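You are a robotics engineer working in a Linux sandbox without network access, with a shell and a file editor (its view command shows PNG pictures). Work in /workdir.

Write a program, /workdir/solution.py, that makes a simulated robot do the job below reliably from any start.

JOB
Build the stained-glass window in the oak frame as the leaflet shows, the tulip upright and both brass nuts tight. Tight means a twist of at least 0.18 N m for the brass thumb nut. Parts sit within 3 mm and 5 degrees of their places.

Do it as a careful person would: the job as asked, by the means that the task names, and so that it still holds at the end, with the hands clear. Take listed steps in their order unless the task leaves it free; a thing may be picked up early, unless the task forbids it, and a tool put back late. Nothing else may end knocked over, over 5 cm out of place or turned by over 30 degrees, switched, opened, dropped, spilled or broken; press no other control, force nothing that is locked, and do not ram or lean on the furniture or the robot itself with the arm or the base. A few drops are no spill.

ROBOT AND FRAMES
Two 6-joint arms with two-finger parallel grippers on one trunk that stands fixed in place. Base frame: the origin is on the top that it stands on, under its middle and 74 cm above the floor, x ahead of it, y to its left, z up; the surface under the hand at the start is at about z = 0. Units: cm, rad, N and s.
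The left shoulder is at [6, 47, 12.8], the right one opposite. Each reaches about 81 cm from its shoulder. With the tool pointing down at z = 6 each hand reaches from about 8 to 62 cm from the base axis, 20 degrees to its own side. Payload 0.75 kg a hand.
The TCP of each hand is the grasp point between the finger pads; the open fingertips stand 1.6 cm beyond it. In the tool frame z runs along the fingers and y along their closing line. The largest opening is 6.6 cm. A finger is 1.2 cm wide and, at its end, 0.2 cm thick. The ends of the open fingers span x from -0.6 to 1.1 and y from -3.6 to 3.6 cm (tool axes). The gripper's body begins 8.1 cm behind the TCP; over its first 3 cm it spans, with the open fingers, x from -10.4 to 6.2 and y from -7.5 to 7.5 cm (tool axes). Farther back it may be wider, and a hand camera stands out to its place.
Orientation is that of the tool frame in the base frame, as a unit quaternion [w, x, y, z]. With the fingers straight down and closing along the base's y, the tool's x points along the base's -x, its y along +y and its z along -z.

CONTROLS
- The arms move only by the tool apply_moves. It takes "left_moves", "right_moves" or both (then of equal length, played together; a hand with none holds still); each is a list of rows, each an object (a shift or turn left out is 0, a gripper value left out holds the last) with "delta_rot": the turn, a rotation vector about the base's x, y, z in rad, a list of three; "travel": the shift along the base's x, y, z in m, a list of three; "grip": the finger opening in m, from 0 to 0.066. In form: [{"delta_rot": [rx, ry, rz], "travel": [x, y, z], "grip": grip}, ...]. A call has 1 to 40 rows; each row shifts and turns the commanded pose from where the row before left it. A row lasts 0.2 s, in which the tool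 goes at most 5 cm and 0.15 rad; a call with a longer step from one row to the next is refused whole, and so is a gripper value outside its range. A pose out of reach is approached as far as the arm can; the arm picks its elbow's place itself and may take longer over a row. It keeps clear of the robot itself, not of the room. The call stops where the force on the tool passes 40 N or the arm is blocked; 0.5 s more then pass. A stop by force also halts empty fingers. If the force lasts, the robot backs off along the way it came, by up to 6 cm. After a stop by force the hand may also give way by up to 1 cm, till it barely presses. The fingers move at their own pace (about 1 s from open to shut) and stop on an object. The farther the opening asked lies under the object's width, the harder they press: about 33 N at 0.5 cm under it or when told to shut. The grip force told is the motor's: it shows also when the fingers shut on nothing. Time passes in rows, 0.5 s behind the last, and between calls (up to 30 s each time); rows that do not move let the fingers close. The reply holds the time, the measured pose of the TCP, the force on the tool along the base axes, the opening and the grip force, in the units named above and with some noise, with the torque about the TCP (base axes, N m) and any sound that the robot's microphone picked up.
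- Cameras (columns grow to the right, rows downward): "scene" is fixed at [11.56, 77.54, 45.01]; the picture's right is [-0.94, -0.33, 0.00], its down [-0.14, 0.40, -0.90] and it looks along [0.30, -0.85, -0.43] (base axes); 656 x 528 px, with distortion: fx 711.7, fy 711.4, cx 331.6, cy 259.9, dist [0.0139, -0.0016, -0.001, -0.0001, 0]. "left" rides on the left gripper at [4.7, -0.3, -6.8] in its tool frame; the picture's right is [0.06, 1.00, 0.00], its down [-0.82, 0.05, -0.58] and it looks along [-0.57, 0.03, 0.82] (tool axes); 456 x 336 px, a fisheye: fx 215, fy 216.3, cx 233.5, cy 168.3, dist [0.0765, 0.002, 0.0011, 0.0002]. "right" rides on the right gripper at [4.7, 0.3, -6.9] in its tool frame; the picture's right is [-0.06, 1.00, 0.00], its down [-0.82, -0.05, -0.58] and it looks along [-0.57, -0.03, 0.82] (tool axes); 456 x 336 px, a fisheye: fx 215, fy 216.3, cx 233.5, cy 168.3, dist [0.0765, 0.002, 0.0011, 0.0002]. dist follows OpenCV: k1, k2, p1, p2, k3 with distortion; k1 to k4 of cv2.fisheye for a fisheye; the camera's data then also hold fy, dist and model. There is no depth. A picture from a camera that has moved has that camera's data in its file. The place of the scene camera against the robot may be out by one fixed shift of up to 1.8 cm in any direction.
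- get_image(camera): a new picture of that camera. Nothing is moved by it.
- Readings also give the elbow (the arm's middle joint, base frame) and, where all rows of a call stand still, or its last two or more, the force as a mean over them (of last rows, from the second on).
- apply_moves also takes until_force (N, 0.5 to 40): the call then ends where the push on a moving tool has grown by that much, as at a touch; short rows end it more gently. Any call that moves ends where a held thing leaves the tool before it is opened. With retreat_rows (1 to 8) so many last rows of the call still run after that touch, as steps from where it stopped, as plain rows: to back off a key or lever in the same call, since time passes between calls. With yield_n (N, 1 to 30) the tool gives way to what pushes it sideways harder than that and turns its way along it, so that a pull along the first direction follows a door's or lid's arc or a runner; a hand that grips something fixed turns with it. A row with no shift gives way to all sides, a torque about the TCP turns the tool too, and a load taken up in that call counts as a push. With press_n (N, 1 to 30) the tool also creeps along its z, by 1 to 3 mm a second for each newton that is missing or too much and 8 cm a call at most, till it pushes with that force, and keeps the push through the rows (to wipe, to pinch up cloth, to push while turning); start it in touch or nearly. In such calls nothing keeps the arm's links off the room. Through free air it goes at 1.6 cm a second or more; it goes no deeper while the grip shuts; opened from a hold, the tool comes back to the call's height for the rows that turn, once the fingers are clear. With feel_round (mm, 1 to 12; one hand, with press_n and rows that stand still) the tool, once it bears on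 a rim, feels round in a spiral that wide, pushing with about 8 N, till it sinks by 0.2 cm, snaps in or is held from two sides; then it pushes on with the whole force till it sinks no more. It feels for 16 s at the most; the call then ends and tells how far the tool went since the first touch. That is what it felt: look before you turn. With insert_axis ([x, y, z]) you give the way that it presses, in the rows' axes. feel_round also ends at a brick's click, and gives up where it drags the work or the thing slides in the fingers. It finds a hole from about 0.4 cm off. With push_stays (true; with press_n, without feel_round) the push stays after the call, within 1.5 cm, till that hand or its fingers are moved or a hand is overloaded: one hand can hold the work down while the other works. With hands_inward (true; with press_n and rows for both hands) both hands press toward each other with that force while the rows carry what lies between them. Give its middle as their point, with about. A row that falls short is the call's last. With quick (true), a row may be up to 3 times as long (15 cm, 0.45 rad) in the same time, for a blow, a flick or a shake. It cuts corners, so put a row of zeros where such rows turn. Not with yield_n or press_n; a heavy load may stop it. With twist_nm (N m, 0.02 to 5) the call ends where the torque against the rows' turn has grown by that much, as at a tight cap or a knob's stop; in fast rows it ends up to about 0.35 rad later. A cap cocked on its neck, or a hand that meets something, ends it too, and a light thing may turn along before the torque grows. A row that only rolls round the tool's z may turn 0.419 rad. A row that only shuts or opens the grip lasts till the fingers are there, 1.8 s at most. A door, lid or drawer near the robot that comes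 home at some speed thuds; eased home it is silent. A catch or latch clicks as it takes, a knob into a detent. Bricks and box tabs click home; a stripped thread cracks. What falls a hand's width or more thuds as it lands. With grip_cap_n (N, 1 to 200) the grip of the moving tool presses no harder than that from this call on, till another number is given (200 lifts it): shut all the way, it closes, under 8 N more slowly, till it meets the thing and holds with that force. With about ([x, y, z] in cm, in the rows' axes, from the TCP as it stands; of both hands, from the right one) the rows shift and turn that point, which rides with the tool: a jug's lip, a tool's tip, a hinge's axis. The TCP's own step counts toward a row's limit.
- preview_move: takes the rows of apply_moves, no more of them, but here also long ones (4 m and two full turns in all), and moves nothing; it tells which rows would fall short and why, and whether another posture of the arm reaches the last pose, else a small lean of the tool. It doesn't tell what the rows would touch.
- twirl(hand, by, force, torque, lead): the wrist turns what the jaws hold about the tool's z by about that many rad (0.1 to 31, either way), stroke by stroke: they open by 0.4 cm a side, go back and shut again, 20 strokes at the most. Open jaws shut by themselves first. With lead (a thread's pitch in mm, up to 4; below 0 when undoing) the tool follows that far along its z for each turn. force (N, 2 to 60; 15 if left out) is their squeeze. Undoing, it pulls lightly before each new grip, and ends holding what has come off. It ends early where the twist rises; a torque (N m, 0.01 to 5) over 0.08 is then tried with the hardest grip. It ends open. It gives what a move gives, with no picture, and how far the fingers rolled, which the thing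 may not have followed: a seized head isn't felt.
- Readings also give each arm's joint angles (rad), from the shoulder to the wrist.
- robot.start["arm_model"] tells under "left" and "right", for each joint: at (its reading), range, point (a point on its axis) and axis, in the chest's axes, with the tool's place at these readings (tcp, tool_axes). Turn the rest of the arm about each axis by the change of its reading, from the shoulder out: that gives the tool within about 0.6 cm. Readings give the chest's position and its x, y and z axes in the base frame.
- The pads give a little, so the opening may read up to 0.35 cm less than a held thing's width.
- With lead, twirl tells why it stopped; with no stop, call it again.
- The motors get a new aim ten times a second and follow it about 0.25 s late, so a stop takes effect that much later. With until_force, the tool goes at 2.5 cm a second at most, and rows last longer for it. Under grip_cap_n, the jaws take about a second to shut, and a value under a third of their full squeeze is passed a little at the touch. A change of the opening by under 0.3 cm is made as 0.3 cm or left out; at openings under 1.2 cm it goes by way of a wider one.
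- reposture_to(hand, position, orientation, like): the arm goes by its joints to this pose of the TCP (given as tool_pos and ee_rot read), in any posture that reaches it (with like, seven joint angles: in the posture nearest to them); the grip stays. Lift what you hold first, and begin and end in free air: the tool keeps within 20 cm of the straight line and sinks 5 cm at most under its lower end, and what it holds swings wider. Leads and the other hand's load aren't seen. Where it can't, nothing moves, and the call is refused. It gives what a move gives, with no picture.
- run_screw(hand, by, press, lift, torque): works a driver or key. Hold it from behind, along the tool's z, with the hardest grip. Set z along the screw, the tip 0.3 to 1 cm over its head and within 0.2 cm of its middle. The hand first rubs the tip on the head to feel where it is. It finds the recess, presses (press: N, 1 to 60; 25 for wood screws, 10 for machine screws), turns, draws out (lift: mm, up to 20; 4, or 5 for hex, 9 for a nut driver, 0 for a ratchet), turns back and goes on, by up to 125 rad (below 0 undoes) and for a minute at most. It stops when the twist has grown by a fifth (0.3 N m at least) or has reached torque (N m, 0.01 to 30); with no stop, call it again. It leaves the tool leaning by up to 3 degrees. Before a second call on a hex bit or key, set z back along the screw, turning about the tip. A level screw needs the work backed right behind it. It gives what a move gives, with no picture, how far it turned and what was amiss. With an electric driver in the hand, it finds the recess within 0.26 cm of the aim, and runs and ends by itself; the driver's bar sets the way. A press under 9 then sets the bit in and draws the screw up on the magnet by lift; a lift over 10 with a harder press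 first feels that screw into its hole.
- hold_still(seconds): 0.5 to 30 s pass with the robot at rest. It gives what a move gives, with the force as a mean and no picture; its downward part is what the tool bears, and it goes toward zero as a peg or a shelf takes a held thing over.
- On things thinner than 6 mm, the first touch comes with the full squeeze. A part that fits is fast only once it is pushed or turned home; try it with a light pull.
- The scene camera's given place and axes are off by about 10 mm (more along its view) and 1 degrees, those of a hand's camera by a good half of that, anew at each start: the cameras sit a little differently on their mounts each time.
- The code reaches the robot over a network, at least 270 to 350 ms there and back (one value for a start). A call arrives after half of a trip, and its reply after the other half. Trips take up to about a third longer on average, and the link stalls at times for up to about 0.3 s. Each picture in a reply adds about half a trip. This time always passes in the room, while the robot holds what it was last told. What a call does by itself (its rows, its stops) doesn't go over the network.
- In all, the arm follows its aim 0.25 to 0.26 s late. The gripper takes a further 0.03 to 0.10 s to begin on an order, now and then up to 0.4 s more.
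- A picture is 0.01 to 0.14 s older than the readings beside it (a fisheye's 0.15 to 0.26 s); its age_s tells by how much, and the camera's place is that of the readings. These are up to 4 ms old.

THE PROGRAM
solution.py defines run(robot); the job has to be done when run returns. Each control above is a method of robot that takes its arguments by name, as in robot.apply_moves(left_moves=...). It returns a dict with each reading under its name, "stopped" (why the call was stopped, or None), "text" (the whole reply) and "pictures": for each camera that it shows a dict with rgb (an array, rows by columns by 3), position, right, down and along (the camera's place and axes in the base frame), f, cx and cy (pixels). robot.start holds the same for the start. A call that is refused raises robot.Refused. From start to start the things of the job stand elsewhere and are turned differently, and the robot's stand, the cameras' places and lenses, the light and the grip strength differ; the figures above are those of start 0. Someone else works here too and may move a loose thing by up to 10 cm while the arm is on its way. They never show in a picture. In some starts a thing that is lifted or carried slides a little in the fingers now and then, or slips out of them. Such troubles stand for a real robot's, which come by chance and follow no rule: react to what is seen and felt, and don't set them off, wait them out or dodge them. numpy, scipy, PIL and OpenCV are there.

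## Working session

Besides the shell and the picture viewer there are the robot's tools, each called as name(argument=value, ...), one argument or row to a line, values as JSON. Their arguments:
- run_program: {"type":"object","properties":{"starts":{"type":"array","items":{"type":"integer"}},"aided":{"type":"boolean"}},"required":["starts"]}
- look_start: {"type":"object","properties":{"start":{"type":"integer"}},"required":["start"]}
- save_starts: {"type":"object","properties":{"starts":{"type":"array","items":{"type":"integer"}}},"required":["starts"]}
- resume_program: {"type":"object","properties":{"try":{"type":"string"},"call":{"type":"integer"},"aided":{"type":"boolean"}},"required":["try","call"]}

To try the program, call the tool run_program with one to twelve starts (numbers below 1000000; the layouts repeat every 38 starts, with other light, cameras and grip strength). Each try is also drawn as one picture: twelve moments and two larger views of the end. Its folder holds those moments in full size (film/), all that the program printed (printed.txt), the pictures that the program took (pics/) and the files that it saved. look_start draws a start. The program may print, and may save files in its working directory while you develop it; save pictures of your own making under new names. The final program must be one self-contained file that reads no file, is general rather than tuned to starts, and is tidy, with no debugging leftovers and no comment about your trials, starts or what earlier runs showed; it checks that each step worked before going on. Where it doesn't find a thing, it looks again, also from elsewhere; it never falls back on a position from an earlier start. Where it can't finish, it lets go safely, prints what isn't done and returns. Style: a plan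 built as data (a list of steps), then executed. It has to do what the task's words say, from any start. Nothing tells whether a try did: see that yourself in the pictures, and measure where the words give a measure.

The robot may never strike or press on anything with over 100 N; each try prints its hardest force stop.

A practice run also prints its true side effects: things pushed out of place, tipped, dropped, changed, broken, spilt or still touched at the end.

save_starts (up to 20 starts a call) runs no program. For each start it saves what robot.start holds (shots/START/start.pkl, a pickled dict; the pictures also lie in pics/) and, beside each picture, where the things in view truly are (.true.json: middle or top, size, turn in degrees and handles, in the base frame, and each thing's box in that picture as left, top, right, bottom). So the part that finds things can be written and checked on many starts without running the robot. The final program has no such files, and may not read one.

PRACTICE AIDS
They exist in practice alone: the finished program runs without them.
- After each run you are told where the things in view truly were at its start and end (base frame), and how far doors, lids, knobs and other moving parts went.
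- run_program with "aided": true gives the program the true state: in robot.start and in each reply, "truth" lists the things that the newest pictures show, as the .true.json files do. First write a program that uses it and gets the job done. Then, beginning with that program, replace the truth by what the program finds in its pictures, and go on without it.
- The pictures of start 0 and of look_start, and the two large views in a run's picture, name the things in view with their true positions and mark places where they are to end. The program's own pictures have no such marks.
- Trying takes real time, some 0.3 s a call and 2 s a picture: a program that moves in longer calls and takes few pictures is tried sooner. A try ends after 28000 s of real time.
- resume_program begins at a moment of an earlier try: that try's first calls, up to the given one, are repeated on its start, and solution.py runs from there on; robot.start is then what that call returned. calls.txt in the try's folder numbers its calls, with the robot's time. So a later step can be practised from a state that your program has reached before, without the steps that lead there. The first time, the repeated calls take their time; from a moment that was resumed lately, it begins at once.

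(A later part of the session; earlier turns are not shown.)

run_program(
  starts=[609,616,618,623,624,625,626,628,631,632,633,645],
  aided=true,
)

```text
start 609: the program ran to its end; ended at 2180 s after 741 calls; force stops 0; side effects: none; picture: runs/025_start609/film.png
truly, at the start (base frame, cm): oak frame middle [34.5, -1.0, 11.0], turned -90.0 degrees; long lead strip middle [43.7, -21.8, 10.0], turned -90.0 degrees; long lead strip middle [43.7, -27.7, 10.0], turned -90.0 degrees; short lead strip middle [43.4, -14.8, 0.6], turned 125.0 degrees; short lead strip middle [24.4, 5.0, 0.6], turned 8.0 degrees; short lead strip middle [18.6, -16.1, 0.6], turned 64.0 degrees; blue pane middle [31.4, 21.4, 4.6], turned -108.0 degrees; leaf pane middle [25.9, 32.2, 4.6], turned -108.0 degrees; blue pane middle [17.8, 34.8, 4.6], turned -108.0 degrees; amber pane middle [23.3, 24.0, 4.6], turned -108.0 degrees; tulip pane middle [15.2, 26.6, 4.6], turned -108.0 degrees; amber pane middle [34.0, 29.6, 4.6], turned -108.0 degrees; top rail middle [24.8, -37.1, 1.6], turned -92.0 degrees; brass thumb nut middle [52.6, -27.9, 1.5], turned -9.0 degrees; brass thumb nut middle [12.3, -27.4, 1.5], turned 174.0 degrees; pane rack middle [24.6, 28.1, 1.0], turned -108.0 degrees
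truly, at the end (base frame, cm): oak frame middle [34.5, -1.0, 11.0], turned -90.0 degrees; long lead strip middle [34.5, -4.2, 10.0], turned -90.0 degrees; long lead strip middle [34.5, 2.2, 10.0], turned -89.0 degrees; short lead strip middle [34.5, 5.4, 11.3], turned 90.0 degrees; short lead strip middle [34.5, -7.5, 11.3], turned 90.0 degrees; short lead strip middle [34.6, -1.0, 11.3], turned 90.0 degrees; blue pane middle [34.5, -7.5, 7.2], turned -90.0 degrees; leaf pane middle [34.6, -1.1, 7.2], turned 90.0 degrees; blue pane middle [34.6, 5.3, 7.2], turned 90.0 degrees; amber pane middle [34.5, -7.5, 15.4], turned -90.0 degrees; tulip pane middle [34.5, -1.1, 15.4], turned -91.0 degrees; amber pane middle [34.5, 5.3, 15.4], turned 90.0 degrees; top rail middle [34.5, -1.1, 19.7], turned 90.0 degrees; brass thumb nut middle [34.5, 9.4, 22.2], turned -74.0 degrees; brass thumb nut middle [34.5, -11.5, 22.2], turned 44.0 degrees; burr shaft middle [41.5, 52.5, 7.5], turned -90.0 degrees
done 14 t=2180 cpu=158 ['1@69:the long strip has slipped out of the fingers', '1@89:the long strip has slid in the fingers']

start 616: the program ran to its end; ended at 2274 s after 828 calls; force stops 0; side effects: none; picture: runs/025_start616/film.png
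truly, at the start (base frame, cm): oak frame middle [29.4, 1.1, 11.0], turned 59.0 degrees; long lead strip middle [42.7, -19.9, 10.0], turned -94.0 degrees; long lead strip middle [42.2, -25.8, 10.0], turned -94.0 degrees; short lead strip middle [48.5, -2.1, 0.6], turned 69.0 degrees; short lead strip middle [49.3, -25.4, 0.6], turned -116.0 degrees; short lead strip middle [18.3, -20.3, 0.6], turned 61.0 degrees; blue pane middle [39.2, 22.3, 4.6], turned -93.0 degrees; leaf pane middle [31.1, 31.4, 4.6], turned -93.0 degrees; blue pane middle [22.6, 31.8, 4.6], turned -93.0 degrees; amber pane middle [30.7, 22.8, 4.6], turned -93.0 degrees; tulip pane middle [22.2, 23.2, 4.6], turned -93.0 degrees; amber pane middle [39.6, 30.9, 4.6], turned -93.0 degrees; top rail middle [29.1, -36.6, 1.4], turned 149.0 degrees; brass thumb nut middle [56.6, 0.1, 1.5], turned 29.0 degrees; brass thumb nut middle [12.3, -13.2, 1.5], turned 65.0 degrees; strip board middle [32.1, -24.3, 1.9], turned -94.0 degrees
truly, at the end (base frame, cm): oak frame middle [29.4, 1.1, 11.0], turned 59.0 degrees; long lead strip middle [31.0, 3.8, 10.0], turned -121.0 degrees; long lead strip middle [27.7, -1.7, 10.0], turned 59.0 degrees; short lead strip middle [32.7, 6.6, 11.3], turned 59.0 degrees; short lead strip middle [29.4, 1.0, 11.3], turned 58.0 degrees; short lead strip middle [26.0, -4.5, 11.3], turned 58.0 degrees; blue pane middle [32.7, 6.5, 7.2], turned -121.0 degrees; leaf pane middle [29.4, 1.0, 7.2], turned 59.0 degrees; blue pane middle [26.1, -4.5, 7.2], turned 59.0 degrees; amber pane middle [32.7, 6.6, 15.4], turned 58.0 degrees; tulip pane middle [29.4, 1.0, 15.4], turned 59.0 degrees; amber pane middle [26.0, -4.5, 15.4], turned 58.0 degrees; top rail middle [29.4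, 1.1, 19.7], turned 59.0 degrees; brass thumb nut middle [34.8, 10.0, 22.2], turned -40.0 degrees; brass thumb nut middle [24.0, -7.9, 22.2], turned -47.0 degrees; burr shaft middle [41.5, 52.5, 7.5], turned -90.0 degrees
done 14 t=2274 cpu=175 ['0@38:the long strip has slipped out of the fingers', '5@242:the short strip is not seen where it was', '6@312:the short strip has slid in the fingers']

start 618: the program ran to its end; ended at 2284 s after 809 calls; force stops 0; side effects: none; picture: runs/025_start618/film.png
truly, at the start (base frame, cm): oak frame middle [31.5, -7.4, 11.0], turned -89.0 degrees; long lead strip middle [42.3, -26.2, 10.0], turned -91.0 degrees; long lead strip middle [42.1, -32.1, 10.0], turned -91.0 degrees; short lead strip middle [18.0, -4.1, 0.6], turned -16.0 degrees; short lead strip middle [20.7, 4.8, 0.6], turned 104.0 degrees; short lead strip middle [15.1, -15.8, 0.6], turned 5.0 degrees; blue pane middle [37.5, 17.0, 4.6], turned -117.0 degrees; leaf pane middle [33.9, 28.5, 4.6], turned -117.0 degrees; blue pane middle [26.4, 32.4, 4.6], turned -117.0 degrees; amber pane middle [30.0, 20.9, 4.6], turned -117.0 degrees; tulip pane middle [22.4, 24.7, 4.6], turned -117.0 degrees; amber pane middle [41.5, 24.6, 4.6], turned -117.0 degrees; top rail middle [28.9, -42.3, 1.0], turned 178.0 degrees; brass thumb nut middle [42.9, 0.3, 1.5], turned -103.0 degrees; brass thumb nut middle [24.5, -26.9, 2.3], turned 34.0 degrees; pane rack middle [31.9, 24.7, 1.0], turned -117.0 degrees
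truly, at the end (base frame, cm): oak frame middle [31.5, -7.3, 11.0], turned -88.0 degrees; long lead strip middle [31.6, -10.5, 10.0], turned 91.0 degrees; long lead strip middle [31.4, -4.1, 10.0], turned 92.0 degrees; short lead strip middle [31.3, -0.9, 11.3], turned 92.0 degrees; short lead strip middle [31.7, -13.8, 11.3], turned -88.0 degrees; short lead strip middle [31.5, -7.3, 11.3], turned -89.0 degrees; blue pane middle [31.7, -13.8, 7.2], turned -88.0 degrees; leaf pane middle [31.5, -7.3, 7.2], turned 91.0 degrees; blue pane middle [31.3, -0.9, 7.2], turned 91.0 degrees; amber pane middle [31.7, -13.8, 15.4], turned -89.0 degrees; tulip pane middle [31.5, -7.4, 15.4], turned -88.0 degrees; amber pane middle [31.4, -0.9, 15.4], turned 92.0 degrees; top rail middle [31.5, -7.3, 19.7], turned 91.0 degrees; brass thumb nut middle [31.2, 3.1, 22.2], turned -111.0 degrees; brass thumb nut middle [31.8, -17.8, 22.2], turned -76.0 degrees; burr shaft middle [41.5, 47.5, 7.5], turned -90.0 degrees
done 14 t=2284 cpu=162 ['1@91:the long strip has slipped out of the fingers', '7@367:the short strip is not seen where it was']

start 623: the program ran to its end; ended at 1435 s after 524 calls; force stops 0; side effects: none; picture: runs/025_start623/film.png
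truly, at the start (base frame, cm): oak frame middle [38.7, -1.9, 11.0], turned -96.0 degrees; long lead strip middle [38.1, -26.9, 10.0], turned -100.0 degrees; long lead strip middle [37.2, -32.7, 10.0], turned -100.0 degrees; short lead strip middle [21.4, -13.2, 0.6], turned -171.0 degrees; short lead strip middle [51.9, -9.9, 0.6], turned -153.0 degrees; short lead strip middle [13.6, -11.1, 0.6], turned -90.0 degrees; blue pane middle [31.9, 20.6, 4.6], turned -118.0 degrees; leaf pane middle [28.4, 32.1, 4.6], turned -118.0 degrees; blue pane middle [20.9, 36.1, 4.6], turned -118.0 degrees; amber pane middle [24.4, 24.5, 4.6], turned -118.0 degrees; tulip pane middle [16.9, 28.5, 4.6], turned -118.0 degrees; amber pane middle [36.0, 28.2, 4.6], turned -118.0 degrees; top rail middle [10.6, -19.2, 1.3], turned 3.0 degrees; brass thumb nut middle [20.0, 1.3, 1.5], turned 161.0 degrees; brass thumb nut middle [48.3, -21.8, 1.5], turned 136.0 degrees; strip board middle [27.2, -30.3, 1.9], turned -100.0 degrees
truly, at the end (base frame, cm): oak frame middle [38.7, -1.9, 11.0], turned -96.0 degrees; long lead strip middle [38.3, -5.1, 10.0], turned -96.0 degrees; long lead strip middle [39.1, 1.2, 10.0], turned -96.0 degrees; short lead strip middle [38.0, -8.3, 11.3], turned -96.0 degrees; short lead strip middle [48.0, -30.9, 0.6], turned 48.0 degrees; short lead strip middle [38.7, -1.9, 11.3], turned -97.0 degrees; blue pane middle [38.0, -8.3, 7.2], turned 84.0 degrees; leaf pane middle [38.7, -1.9, 7.2], turned 83.0 degrees; blue pane middle [39.4, 4.5, 7.2], turned 84.0 degrees; amber pane middle [24.4, 24.5, 4.6], turned -118.0 degrees; tulip pane middle [16.9, 28.5, 4.6], turned -118.0 degrees; amber pane middle [35.9, 28.2, 4.6], turned -118.0 degrees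; top rail middle [10.6, -19.2, 1.3], turned 3.0 degrees; brass thumb nut middle [20.0, 1.3, 1.5], turned 161.0 degrees; brass thumb nut middle [48.3, -21.8, 1.5], turned 136.0 degrees; burr shaft middle [41.5, 52.5, 7.5], turned -90.0 degrees
done 7 t=1435 cpu=110 ['6@309:the short strip is not seen where it was', '7@403:the fingers missed the short strip', '7@415:the fingers missed the short strip', '7@427:the fingers missed the short strip', '7@440:the fingers missed the short strip', '7@453:the fingers missed the short strip', '7@466:the fingers missed the short strip', '7@478:the fingers missed the short strip', '7@490:the fingers missed the short strip', '7@502:the fingers missed the short strip', '7@514:the fingers missed the short strip']

start 624: the program ran to its end; ended at 2812 s after 1135 calls; force stops 0; side effects: none; picture: runs/025_start624/film.png
truly, at the start (base frame, cm): oak frame middle [38.6, -6.9, 11.0], turned -179.0 degrees; long lead strip middle [40.6, -26.1, 10.0], turned -90.0 degrees; long lead strip middle [40.6, -32.0, 10.0], turned -90.0 degrees; short lead strip middle [33.0, -36.1, 1.4], turned 105.0 degrees; short lead strip middle [12.9, -31.8, 0.6], turned 50.0 degrees; short lead strip middle [14.0, -9.4, 0.6], turned 86.0 degrees; blue pane middle [32.7, 9.3, 4.6], turned -96.0 degrees; leaf pane middle [25.2, 18.8, 4.6], turned -96.0 degrees; blue pane middle [16.7, 19.7, 4.6], turned -96.0 degrees; amber pane middle [24.2, 10.2, 4.6], turned -96.0 degrees; tulip pane middle [15.8, 11.2, 4.6], turned -96.0 degrees; amber pane middle [33.6, 17.8, 4.6], turned -96.0 degrees; top rail middle [17.7, -19.7, 1.0], turned -177.0 degrees; brass thumb nut middle [29.7, -43.4, 1.5], turned 157.0 degrees;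 brass thumb nut middle [44.9, -15.4, 1.5], turned -111.0 degrees; pane rack middle [24.7, 14.5, 1.0], turned -96.0 degrees
truly, at the end (base frame, cm): oak frame middle [38.6, -6.9, 11.0], turned -179.0 degrees; long lead strip middle [35.4, -7.0, 10.0], turned 2.0 degrees; long lead strip middle [41.8, -6.9, 10.0], turned 0.0 degrees; short lead strip middle [32.1, -7.1, 11.3], turned -179.0 degrees; short lead strip middle [38.9, -5.1, 4.0], turned -171.0 degrees; short lead strip middle [44.9, -6.8, 11.3], turned 2.0 degrees; blue pane middle [32.1, -7.1, 7.2], turned -179.0 degrees; leaf pane middle [38.6, -7.0, 7.2], turned -179.0 degrees; blue pane middle [45.0, -6.8, 7.2], turned -179.0 degrees; amber pane middle [32.2, -7.1, 15.4], turned -179.0 degrees; tulip pane middle [15.8, 11.2, 4.6], turned -96.0 degrees; amber pane middle [33.6, 17.8, 4.6], turned -96.0 degrees; top rail middle [17.7, -19.7, 1.0], turned -177.0 degrees; brass thumb nut middle [29.7, -43.4, 1.5], turned 157.0 degrees; brass thumb nut middle [44.9, -15.4, 1.5], turned -111.0 degrees; burr shaft middle [36.5, 47.5, 7.5], turned -90.0 degrees
done 8 t=2812 cpu=182 ['TIMEOUT', '6@402:the short strip has slipped out of the finge', '6@419:the short strip has slipped out of the finge', '7@489:the short strip has slipped out of the finge', '7@684:the short strip does not go in', '7@820:the short strip does not go in', '7@948:the short strip does not go in', '7@1078:the short strip does not go in']

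start 625: the program ran to its end; ended at 2585 s after 952 calls; force stops 0; side effects: none; picture: runs/025_start625/film.png
truly, at the start (base frame, cm): oak frame middle [35.1, -3.2, 11.0], turned -93.0 degrees; long lead strip middle [48.8, -30.2, 10.0], turned -105.0 degrees; long lead strip middle [47.3, -35.9, 10.0], turned -105.0 degrees; short lead strip middle [26.0, -11.2, 0.6], turned -93.0 degrees; short lead strip middle [25.1, -29.7, 1.4], turned 148.0 degrees; short lead strip middle [19.2, 7.0, 0.6], turned -24.0 degrees; blue pane middle [37.4, 25.0, 4.6], turned -91.0 degrees; leaf pane middle [29.1, 33.7, 4.6], turned -91.0 degrees; blue pane middle [20.6, 33.9, 4.6], turned -91.0 degrees; amber pane middle [28.9, 25.1, 4.6], turned -91.0 degrees; tulip pane middle [20.4, 25.3, 4.6], turned -91.0 degrees; amber pane middle [37.6, 33.6, 4.6], turned -91.0 degrees; top rail middle [34.3, -46.5, 1.4], turned 56.0 degrees; brass thumb nut middle [44.5, -9.5, 1.5], turned 28.0 degrees; brass thumb nut middle [13.2, -20.7, 1.5], turned 137.0 degrees; strip board middle [37.5, -32.6, 1.9], turned -105.0 degrees
truly, at the end (base frame, cm): oak frame middle [35.2, -3.2, 11.0], turned -92.0 degrees; long lead strip middle [35.0, -6.4, 10.0], turned -92.0 degrees; long lead strip middle [35.3, 0.0, 10.0], turned -93.0 degrees; short lead strip middle [34.9, -9.6, 11.3], turned 88.0 degrees; short lead strip middle [35.4, 3.2, 11.3], turned 88.0 degrees; short lead strip middle [35.2, -3.2, 11.3], turned -92.0 degrees; blue pane middle [35.4, 3.2, 7.2], turned 88.0 degrees; leaf pane middle [35.2, -3.2, 7.2], turned 87.0 degrees; blue pane middle [34.9, -9.6, 7.2], turned 88.0 degrees; amber pane middle [34.9, -9.6, 15.4], turned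 -92.0 degrees; tulip pane middle [35.2, -3.3, 15.4], turned -92.0 degrees; amber pane middle [35.4, 3.1, 15.4], turned -93.0 degrees; top rail middle [35.1, -3.3, 19.7], turned -92.0 degrees; brass thumb nut middle [35.6, 7.2, 22.2], turned -32.0 degrees; brass thumb nut middle [34.7, -13.6, 22.2], turned 5.0 degrees; burr shaft middle [41.5, 52.5, 7.5], turned -90.0 degrees
done 14 t=2585 cpu=162 ['8@462:the amber pane jams', '10@527:the amber pane has slipped out of the finge', '10@538:the amber pane is not seen where it was', '10@542:no hand can bring the amber pane to its pla', '10@546:no hand can bring the amber pane to its pla', '10@550:no hand can bring the amber pane to its pla']

start 626: the program ran to its end; ended at 2793 s after 1021 calls; force stops 0; side effects: none; picture: runs/025_start626/film.png
truly, at the start (base frame, cm): oak frame middle [29.2, 6.2, 11.0], turned -163.0 degrees; long lead strip middle [39.7, -25.1, 10.0], turned -84.0 degrees; long lead strip middle [40.3, -31.0, 10.0], turned -84.0 degrees; short lead strip middle [29.8, -22.7, 1.3], turned -92.0 degrees; short lead strip middle [25.3, -14.0, 0.6], turned 118.0 degrees; short lead strip middle [14.3, -25.2, 0.6], turned 129.0 degrees; blue pane middle [35.7, 26.2, 4.6], turned -75.0 degrees; leaf pane middle [25.3, 32.4, 4.6], turned -75.0 degrees; blue pane middle [17.1, 30.3, 4.6], turned -75.0 degrees; amber pane middle [27.5, 24.1, 4.6], turned -75.0 degrees; tulip pane middle [19.3, 22.0, 4.6], turned -75.0 degrees; amber pane middle [33.6, 34.6, 4.6], turned -75.0 degrees; top rail middle [31.6, -45.1, 1.4], turned -68.0 degrees; brass thumb nut middle [44.1, -15.3, 1.5], turned -105.0 degrees; brass thumb nut middle [57.8, -27.1, 1.5], turned -66.0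 degrees; strip board middle [30.0, -31.3, 1.9], turned -84.0 degrees
truly, at the end (base frame, cm): oak frame middle [29.2, 6.2, 11.0], turned -163.0 degrees; long lead strip middle [26.2, 5.3, 10.0], turned 17.0 degrees; long lead strip middle [32.3, 7.1, 10.0], turned 17.0 degrees; short lead strip middle [35.4, 8.0, 11.3], turned -163.0 degrees; short lead strip middle [23.1, 4.4, 11.3], turned -164.0 degrees; short lead strip middle [29.2, 6.2, 11.3], turned -164.0 degrees; blue pane middle [23.1, 4.4, 7.2], turned 16.0 degrees; leaf pane middle [29.2, 6.2, 7.2], turned -163.0 degrees; blue pane middle [35.4, 8.0, 7.2], turned 17.0 degrees; amber pane middle [23.1, 4.4, 15.4], turned -164.0 degrees; tulip pane middle [29.3, 6.2, 15.4], turned 17.0 degrees; amber pane middle [35.4, 8.0, 15.4], turned -163.0 degrees; top rail middle [29.2, 6.2, 19.7], turned 16.0 degrees; brass thumb nut middle [19.2, 3.2, 22.2], turned 85.0 degrees; brass thumb nut middle [39.3, 9.2, 22.2], turned -144.0 degrees; burr shaft middle [41.5, 52.5, 7.5], turned -90.0 degrees
done 14 t=2793 cpu=177 ['3@141:the leaf pane has slipped out of the fingers', '6@489:the short strip does not go in']

start 628: the program ran to its end; ended at 2189 s after 785 calls; force stops 0; side effects: none; picture: runs/025_start628/film.png
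truly, at the start (base frame, cm): oak frame middle [34.8, -3.4, 11.0], turned -91.0 degrees; long lead strip middle [48.3, -24.5, 10.0], turned -79.0 degrees; long lead strip middle [49.5, -30.3, 10.0], turned -79.0 degrees; short lead strip middle [22.4, -15.9, 0.6], turned 24.0 degrees; short lead strip middle [19.7, -24.8, 0.6], turned -100.0 degrees; short lead strip middle [46.2, -12.8, 0.6], turned 113.0 degrees; blue pane middle [40.8, 20.9, 4.6], turned -97.0 degrees; leaf pane middle [33.4, 30.5, 4.6], turned -97.0 degrees; blue pane middle [24.9, 31.5, 4.6], turned -97.0 degrees; amber pane middle [32.4, 22.0, 4.6], turned -97.0 degrees; tulip pane middle [23.9, 23.0, 4.6], turned -97.0 degrees; amber pane middle [41.8, 29.5, 4.6], turned -97.0 degrees; top rail middle [30.4, -43.3, 1.4], turned -12.0 degrees; brass thumb nut middle [56.4, -8.8, 1.5], turned -7.0 degrees; brass thumb nut middle [25.1, 6.9, 1.5], turned 131.0 degrees; pane rack middle [32.9, 26.2, 1.0], turned -97.0 degrees
truly, at the end (base frame, cm): oak frame middle [34.8, -3.4, 11.0], turned -91.0 degrees; long lead strip middle [34.7, -6.6, 10.0], turned -91.0 degrees; long lead strip middle [34.9, -0.2, 10.0], turned -91.0 degrees; short lead strip middle [34.7, -9.8, 11.3], turned 89.0 degrees; short lead strip middle [34.8, -3.4, 11.3], turned 89.0 degrees; short lead strip middle [34.9, 3.0, 11.3], turned 89.0 degrees; blue pane middle [34.9, 3.0, 7.2], turned 89.0 degrees; leaf pane middle [34.8, -3.4, 7.2], turned 89.0 degrees; blue pane middle [34.7, -9.8, 7.2], turned 89.0 degrees; amber pane middle [34.7, -9.9, 15.4], turned -91.0 degrees; tulip pane middle [34.8, -3.4, 15.4], turned -91.0 degrees; amber pane middle [34.9, 3.0, 15.4], turned 89.0 degrees; top rail middle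 [34.8, -3.5, 19.7], turned 89.0 degrees; brass thumb nut middle [34.6, -13.9, 22.2], turned 21.0 degrees; brass thumb nut middle [35.0, 7.0, 22.2], turned -164.0 degrees; burr shaft middle [41.5, 52.5, 7.5], turned -90.0 degrees
done 14 t=2189 cpu=140 ['13@670:the brass nut is not seen where it was']

start 631: the program ran to its end; ended at 2491 s after 890 calls; force stops 0; side effects: none; picture: runs/025_start631/film.png
truly, at the start (base frame, cm): oak frame middle [35.9, -1.4, 11.0], turned -89.0 degrees; long lead strip middle [43.1, -23.7, 10.0], turned -91.0 degrees; long lead strip middle [42.9, -29.6, 10.0], turned -91.0 degrees; short lead strip middle [24.6, -14.2, 0.6], turned -32.0 degrees; short lead strip middle [44.9, -5.5, 0.6], turned -133.0 degrees; short lead strip middle [36.1, -41.5, 0.6], turned 78.0 degrees; blue pane middle [44.6, 25.6, 4.6], turned -70.0 degrees; leaf pane middle [33.7, 30.8, 4.6], turned -70.0 degrees; blue pane middle [25.7, 28.0, 4.6], turned -70.0 degrees; amber pane middle [36.6, 22.7, 4.6], turned -70.0 degrees; tulip pane middle [28.6, 19.9, 4.6], turned -70.0 degrees; amber pane middle [41.7, 33.7, 4.6], turned -70.0 degrees; top rail middle [32.6, -34.7, 1.8], turned -1.0 degrees; brass thumb nut middle [18.5, -8.6, 1.5], turned -59.0 degrees; brass thumb nut middle [20.2, -2.8, 1.5], turned 169.0 degrees; strip board middle [32.7, -28.7, 1.9], turned -91.0 degrees
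truly, at the end (base frame, cm): oak frame middle [35.9, -1.4, 11.0], turned -89.0 degrees; long lead strip middle [36.0, -4.6, 10.0], turned -89.0 degrees; long lead strip middle [35.9, 1.8, 10.0], turned -89.0 degrees; short lead strip middle [35.9, -1.4, 11.3], turned -89.0 degrees; short lead strip middle [35.8, 5.1, 11.3], turned -89.0 degrees; short lead strip middle [36.1, -7.9, 11.3], turned -89.0 degrees; blue pane middle [36.0, -7.9, 7.2], turned -89.0 degrees; leaf pane middle [35.9, -1.4, 7.2], turned 91.0 degrees; blue pane middle [35.8, 5.0, 7.2], turned 90.0 degrees; amber pane middle [36.0, -7.9, 15.4], turned -89.0 degrees; tulip pane middle [35.9, -1.5, 15.4], turned -89.0 degrees; amber pane middle [35.8, 5.1, 15.4], turned 91.0 degrees; top rail middle [35.8, -1.5, 19.7], turned -89.0 degrees; brass thumb nut middle [35.7, 9.1, 22.2], turned -42.0 degrees; brass thumb nut middle [36.1, -11.8, 22.2], turned 135.0 degrees; burr shaft middle [41.5, 52.5, 7.5], turned -90.0 degrees
done 14 t=2491 cpu=180 ['3@232:a pose is out of reach', '3@239:the leaf pane has slid in the fingers', '4@339:the blue pane has slid in the fingers']

start 632: the program ran to its end; ended at 2301 s after 812 calls; force stops 0; side effects: none; picture: runs/025_start632/film.png
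truly, at the start (base frame, cm): oak frame middle [34.0, 1.3, 11.0], turned 143.0 degrees; long lead strip middle [43.7, -21.8, 10.0], turned -90.0 degrees; long lead strip middle [43.7, -27.7, 10.0], turned -90.0 degrees; short lead strip middle [24.6, -20.6, 1.4], turned -54.0 degrees; short lead strip middle [52.9, -13.8, 0.6], turned -161.0 degrees; short lead strip middle [16.9, -26.2, 0.6], turned 70.0 degrees; blue pane middle [31.4, 20.7, 4.6], turned -103.0 degrees; leaf pane middle [25.0, 31.0, 4.6], turned -103.0 degrees; blue pane middle [16.8, 32.9, 4.6], turned -103.0 degrees; amber pane middle [23.1, 22.6, 4.6], turned -103.0 degrees; tulip pane middle [14.8, 24.5, 4.6], turned -103.0 degrees; amber pane middle [33.3, 29.1, 4.6], turned -103.0 degrees; top rail middle [43.7, -38.6, 1.0], turned 174.0 degrees; brass thumb nut middle [40.1, -33.0, 2.3], turned 129.0 degrees; brass thumb nut middle [28.8, -32.5, 2.3], turned -168.0 degrees; strip board middle [33.5, -27.0, 1.9], turned -90.0 degrees
truly, at the end (base frame, cm): oak frame middle [34.0, 1.3, 11.0], turned 143.0 degrees; long lead strip middle [36.5, -0.6, 10.0], turned -38.0 degrees; long lead strip middle [31.4, 3.3, 10.0], turned -38.0 degrees; short lead strip middle [28.9, 5.2, 11.3], turned -38.0 degrees; short lead strip middle [39.0, -2.5, 11.3], turned 143.0 degrees; short lead strip middle [33.9, 1.3, 11.3], turned -37.0 degrees; blue pane middle [39.1, -2.6, 7.2], turned -37.0 degrees; leaf pane middle [34.0, 1.3, 7.2], turned 143.0 degrees; blue pane middle [28.8, 5.2, 7.2], turned 142.0 degrees; amber pane middle [39.0, -2.5, 15.4], turned -37.0 degrees; tulip pane middle [33.9, 1.3, 15.4], turned -38.0 degrees; amber pane middle [28.8, 5.2, 15.4], turned 143.0 degrees;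 top rail middle [33.9, 1.3, 19.7], turned 142.0 degrees; brass thumb nut middle [25.7, 7.7, 22.2], turned 37.0 degrees; brass thumb nut middle [42.3, -5.0, 22.2], turned 15.0 degrees; burr shaft middle [41.5, 52.5, 7.5], turned -90.0 degrees
done 14 t=2301 cpu=173 ['3@164:the leaf pane has slid in the fingers', '7@346:the short strip is not seen where it was']

start 633: the program ran to its end; ended at 2832 s after 1078 calls; force stops 0; side effects: none; picture: runs/025_start633/film.png
truly, at the start (base frame, cm): oak frame middle [50.6, -4.3, 11.0], turned -174.0 degrees; long lead strip middle [45.2, -23.5, 10.0], turned -89.0 degrees; long lead strip middle [45.4, -29.4, 10.0], turned -89.0 degrees; short lead strip middle [32.0, -33.9, 1.4], turned 109.0 degrees; short lead strip middle [27.2, -2.1, 0.6], turned -101.0 degrees; short lead strip middle [50.6, -20.2, 0.6], turned -94.0 degrees; blue pane middle [40.2, 23.3, 4.6], turned -83.0 degrees; leaf pane middle [30.7, 30.9, 4.6], turned -83.0 degrees; blue pane middle [22.3, 29.9, 4.6], turned -83.0 degrees; amber pane middle [31.7, 22.3, 4.6], turned -83.0 degrees; tulip pane middle [23.3, 21.3, 4.6], turned -83.0 degrees; amber pane middle [39.2, 31.8, 4.6], turned -83.0 degrees; top rail middle [18.9, -12.6, 1.0], turned -7.0 degrees; brass thumb nut middle [48.8, 8.1, 1.5], turned 2.0 degrees; brass thumb nut middle [6.4, -20.6, 1.5], turned 81.0 degrees; pane rack middle [31.2, 26.6, 1.0], turned -83.0 degrees
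truly, at the end (base frame, cm): oak frame middle [48.8, -6.2, 11.0], turned -165.0 degrees; long lead strip middle [45.7, -7.1, 10.0], turned 15.0 degrees; long lead strip middle [51.9, -5.4, 10.0], turned 15.0 degrees; short lead strip middle [48.8, -6.2, 11.3], turned -165.0 degrees; short lead strip middle [42.6, -7.9, 11.3], turned -165.0 degrees; short lead strip middle [54.9, -4.6, 11.3], turned -165.0 degrees; blue pane middle [55.0, -4.6, 7.2], turned -165.0 degrees; leaf pane middle [48.8, -6.3, 7.2], turned 15.0 degrees; blue pane middle [42.6, -7.9, 7.2], turned 15.0 degrees; amber pane middle [42.6, -7.9, 15.4], turned 15.0 degrees; tulip pane middle [48.8, -6.2, 15.4], turned -165.0 degrees; amber pane middle [55.0, -4.6, 15.4], turned 15.0 degrees; top rail middle [48.8, -6.3, 19.8], turned -165.0 degrees; brass thumb nut middle [58.9, -3.5, 22.4], turned 130.0 degrees; brass thumb nut middle [38.7, -8.9, 22.2], turned -116.0 degrees; burr shaft middle [41.5, 52.5, 7.5], turned -90.0 degrees
done 13 t=2831 cpu=207 ['TIMEOUT', '0@69:the long strip has slid in the fingers', '0@100:the long strip has slid in the fingers', '0@106:the long strip has slid in the fingers', '7@476:the short strip is not seen where it was', '7@487:the short strip is not seen where it was', '7@496:the short strip is not seen where it was', '7@507:the short strip is not seen where it was', '7@511:no hand can bring the short strip to its pla', '7@515:no hand can bring the short strip to its pla']

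start 645: the program ran to its end; ended at 2525 s after 922 calls; force stops 0; side effects: none; picture: runs/025_start645/film.png
truly, at the start (base frame, cm): oak frame middle [13.1, 0.0, 11.0], turned -80.0 degrees; long lead strip middle [41.9, -25.1, 10.0], turned -67.0 degrees; long lead strip middle [44.3, -30.5, 10.0], turned -67.0 degrees; short lead strip middle [28.2, -43.4, 1.4], turned 31.0 degrees; short lead strip middle [45.3, -18.2, 0.6], turned -179.0 degrees; short lead strip middle [22.8, -27.4, 0.8], turned 134.0 degrees; blue pane middle [42.1, 14.1, 4.6], turned -110.0 degrees; leaf pane middle [37.0, 25.1, 4.6], turned -110.0 degrees; blue pane middle [29.0, 28.0, 4.6], turned -110.0 degrees; amber pane middle [34.1, 17.0, 4.6], turned -110.0 degrees; tulip pane middle [26.1, 19.9, 4.6], turned -110.0 degrees; amber pane middle [45.0, 22.2, 4.6], turned -110.0 degrees; top rail middle [36.8, -11.8, 1.0], turned -178.0 degrees; brass thumb nut middle [23.2, -18.7, 1.5], turned -6.0 degrees; brass thumb nut middle [26.1, -38.9, 2.3], turned 135.0 degrees; pane rack middle [35.6, 21.0, 1.0], turned -110.0 degrees
truly, at the end (base frame, cm): oak frame middle [16.1, -2.2, 11.0], turned -79.0 degrees; long lead strip middle [16.7, -5.3, 10.0], turned 101.0 degrees; top rail middle [16.2, -2.1, 19.7], turned 101.0 degrees; brass thumb nut middle [18.1, -12.5, 22.2], turned -50.0 degrees; brass thumb nut middle [14.2, 8.1, 22.2], turned -28.0 degrees; burr shaft middle [41.5, 47.5, 7.5], turned -90.0 degrees; crank middle [29.2, 47.5, 3.0], turned 0.0 degrees; star washer middle [35.5, 53.0, 2.0], turned -90.0 degrees; spacer middle [30.0, 53.0, 1.5], turned -90.0 degrees; dome nut middle [25.0, 53.0, 1.8], turned -90.0 degrees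; parts board middle [33.5, 50.0, 1.5], turned -90.0 degrees; strip board middle [34.6, -33.9, 1.9], turned -67.0 degrees; spring middle [41.5, 53.0, 2.0], turned -90.0 degrees; wooden grip middle [35.5, 62.0, 1.8], turned -90.0 degrees; setting ring middle [25.5, 62.0, 0.7], turned -90.0 degrees; pane rack middle [35.5, 21.1, 1.0], turned -110.0 degrees
done 14 t=2525 cpu=155 []
```

```bash
cd /workdir; grep -vE "^  pic|^   try|^CK|held-err|  see " runs/025_start623/log.txt | sed -n '/STEP 6/,$p' | cut -c1-200 | head -90
```

```text
STEP 6 short strip
  reach 303 short strip [51.9  -9.74  0.58] right w 0.9 open 2.9 cost 5.98 askew [-12.   0.   0.] misses 0
    TRUTH 308 short lead strip [ 54.3 -17.3   0.6] -160.0 0
TROUBLE 309 the short strip is not seen where it was
 SEARCH 309 short strip [51.9  -9.74  0.58]
 found 314 [ 54.42 -17.11   0.59] [0.01 0.99 0.11]
  reach 314 short strip [ 13.6  -11.24   0.54] right w 0.9 open 2.9 cost 6.3 askew [-12.   0.  -0.] misses 0
  shut 323 0.8 lean 30 [-0.21 -0.   -0.04 -0.    0.39 -0.  ]
  hold 325 0.8 [-0.1   0.01 -0.23  0.35  4.93  0.04]
 over 326 release 3.0 lean 25 frame-err [-0.02  0.17]
  hold 328 0.8 [-0.09  0.02 -0.27  0.07  5.1  -0.09]
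    at 330 -0.03 [-0.13 -0.13] z [9.2  9.21] F [8.88 9.55 3.31]
  hold 331 0.8 [-0.07  0.02 -0.35  0.11  5.55  0.01]
   aim 0 [0. 0.]
    at 333 0.06 [-0.04 -0.04] z [8.84 8.84] F [8.87 9.62 2.69]
    at 334 0.02 [ 0.02 -0.  ] z [8.33 8.36] F [7.25 8.33 5.26]
    at 335 0.03 [0.03 0.03] z [9.56 9.59] F [-6.54 -7.6  -4.32]
   aim 2 [-0.09  0.03]
    at 336 -0.09 [0.09 0.09] z [9.29 9.25] F [7.27 8.07 2.76]
    at 337 0.03 [0.06 0.06] z [8.31 8.41] F [5.91 6.83 7.45]
    at 338 -0.11 [-0.01 -0.02] z [8.85 8.84] F [-6.93 -7.17 -4.1 ]
   aim 4 [-0.09 -0.09]
    at 339 -0.06 [-0.12 -0.09] z [9.15 9.14] F [7.41 7.91 2.36]
    at 340 0.02 [-0.07 -0.04] z [8.03 8.09] F [7.26 8.41 4.84]
    at 341 -0.1 [0.01 0.02] z [9.15 9.19] F [-6.35 -6.84 -4.35]
   aim 6 [0.09 0.12]
    at 342 0.07 [0.07 0.06] z [9.77 9.78] F [6.28 6.61 2.79]
    at 343 0.04 [0.04 0.04] z [7.19 7.16] F [7.79 8.61 2.14]
    at 344 0.03 [0.07 0.06] z [6.84 6.8 ] F [6.15 6.52 1.69]
  hold 345 0.8 [-0.3   0.02 -0.25 -0.21 11.16 -0.41]
    at 347 0.09 [0.12 0.09] z [4.35 4.31] F [6.87 7.8  0.27]
    at 348 0.07 [0.07 0.09] z [3.   2.98] F [0.5  0.93 2.25]
    TRUTH 351 short lead strip [38.7 -1.9 11.3] -97.0 0
 located 352 [-0.03  0.02  0.04 12.61 -0.4  -0.44]
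STEP 7 short strip
  reach 353 short strip [ 54.4  -17.12   0.59] right w 6.0 open 6.6 cost 17.28 askew [0. 0. 0.] misses 1
  shut 361 5.89 lean 11 [ 0.    0.06 -0.04  0.31 -0.    0.  ]
  hold 363 5.89 [ 0.01  0.   -0.15 -0.56 -1.99 -0.1 ]
 HANDOVER 363
  hold 365 5.89 [ 0.03 -0.   -0.15 -0.83 -2.63 -0.29]
  reach 365 short strip [15.59  6.28 33.56] left w 0.9 open 2.9 cost 12.46 askew [0. 0. 0.] misses 1
  shut 373 1.06 lean 111 [ 0.03  0.   -0.14  0.   -0.2   0.  ]
  hold 376 1.06 [ 0.09 -0.01  0.17 -0.66  0.06  1.42]
 HANDOVER 376
  hold 379 1.06 [ 0.09 -0.01  0.17 -1.66 -0.27  1.24]
  reach 379 short strip [38.63  3.76 28.02] right w 6.0 open 6.6 cost 21.46 askew [0. 0. 0.] misses 1
  shut 387 5.89 lean 56 [ 0.    0.19 -0.01 -0.14  0.    0.  ]
  hold 390 5.89 [  0.09  -0.01   1.61  -0.44 -21.87  -0.09]
 HANDOVER 390
  hold 393 5.89 [  0.07  -0.01   1.67  -0.86 -22.    -0.31]
  reach 393 short strip [34.97  6.63 26.53] left w 0.9 open 2.9 cost 12.46 askew [0. 0. 0.] misses 1
TROUBLE 403 the fingers missed the short strip
 HANDOVER 403
  hold 406 5.89 [  0.06  -0.05   1.68  -2.39 -22.22  -0.56]
  reach 406 short strip [33.88 10.63 27.72] left w 0.9 open 2.9 cost 12.34 askew [0. 0. 0.] misses 2
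TROUBLE 415 the fingers missed the short strip
 HANDOVER 415
  hold 418 5.89 [  0.06  -0.05   1.68  -2.11 -22.02  -0.61]
  reach 418 short strip [22.81  3.89 29.75] left w 0.9 open 2.9 cost 12.99 askew [0. 0. 0.] misses 3
TROUBLE 427 the fingers missed the short strip
 HANDOVER 427
  hold 430 5.89 [  0.07  -0.06   1.65  -2.58 -22.08  -0.73]
  reach 430 short strip [24.04  1.31 28.47] left w 0.9 open 2.9 cost 12.33 askew [0. 0. 0.] misses 4
TROUBLE 440 the fingers missed the short strip
 HANDOVER 440
  hold 443 5.89 [  0.07  -0.06   1.66  -2.48 -21.8   -0.55]
  reach 443 short strip [34.67 -0.83 35.09] left w 0.9 open 2.9 cost 12.99 askew [0. 0. 0.] misses 5
TROUBLE 453 the fingers missed the short strip
 HANDOVER 453
  hold 456 5.89 [  0.05  -0.07   1.71  -2.75 -22.08  -0.48]
  reach 456 short strip [35.06 -0.41 35.18] left w 0.9 open 2.9 cost 12.99 askew [0. 0. 0.] misses 6
TROUBLE 466 the fingers missed the short strip
 HANDOVER 466
  hold 469 5.89 [  0.06  -0.07   1.7   -2.82 -22.1   -0.5 ]
  reach 469 short strip [36.92  5.66 34.71] left w 0.9 open 2.9 cost 12.8 askew [0. 0. 0.] misses 7
TROUBLE 478 the fingers missed the short strip
 HANDOVER 478
  hold 481 5.89 [  0.05  -0.07   1.74  -2.8  -22.01  -0.24]
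  reach 481 short strip [40.23 11.19 35.52] left w 0.9 open 2.9 cost 12.78 askew [0. 0. 0.] misses 8
TROUBLE 490 the fingers missed the short strip
 HANDOVER 490
  hold 493 5.89 [  0.05  -0.07   1.72  -2.97 -22.15  -0.46]
  reach 493 short strip [36.39  9.   35.11] left w 0.9 open 2.9 cost 12.98 askew [0. 0. 0.] misses 9
TROUBLE 502 the fingers missed the short strip
 HANDOVER 502
  hold 505 5.89 [  0.05  -0.07   1.73  -2.83 -22.27  -0.4 ]
  reach 505 short strip [34.66 10.29 38.26] left w 0.9 open 2.9 cost 12.99 askew [0. 0. 0.] misses 10
TROUBLE 514 the fingers missed the short strip
GIVE UP the fingers missed the short strip
 PUTDOWN 514 [ 47.72 -30.63   0.6 ]
```

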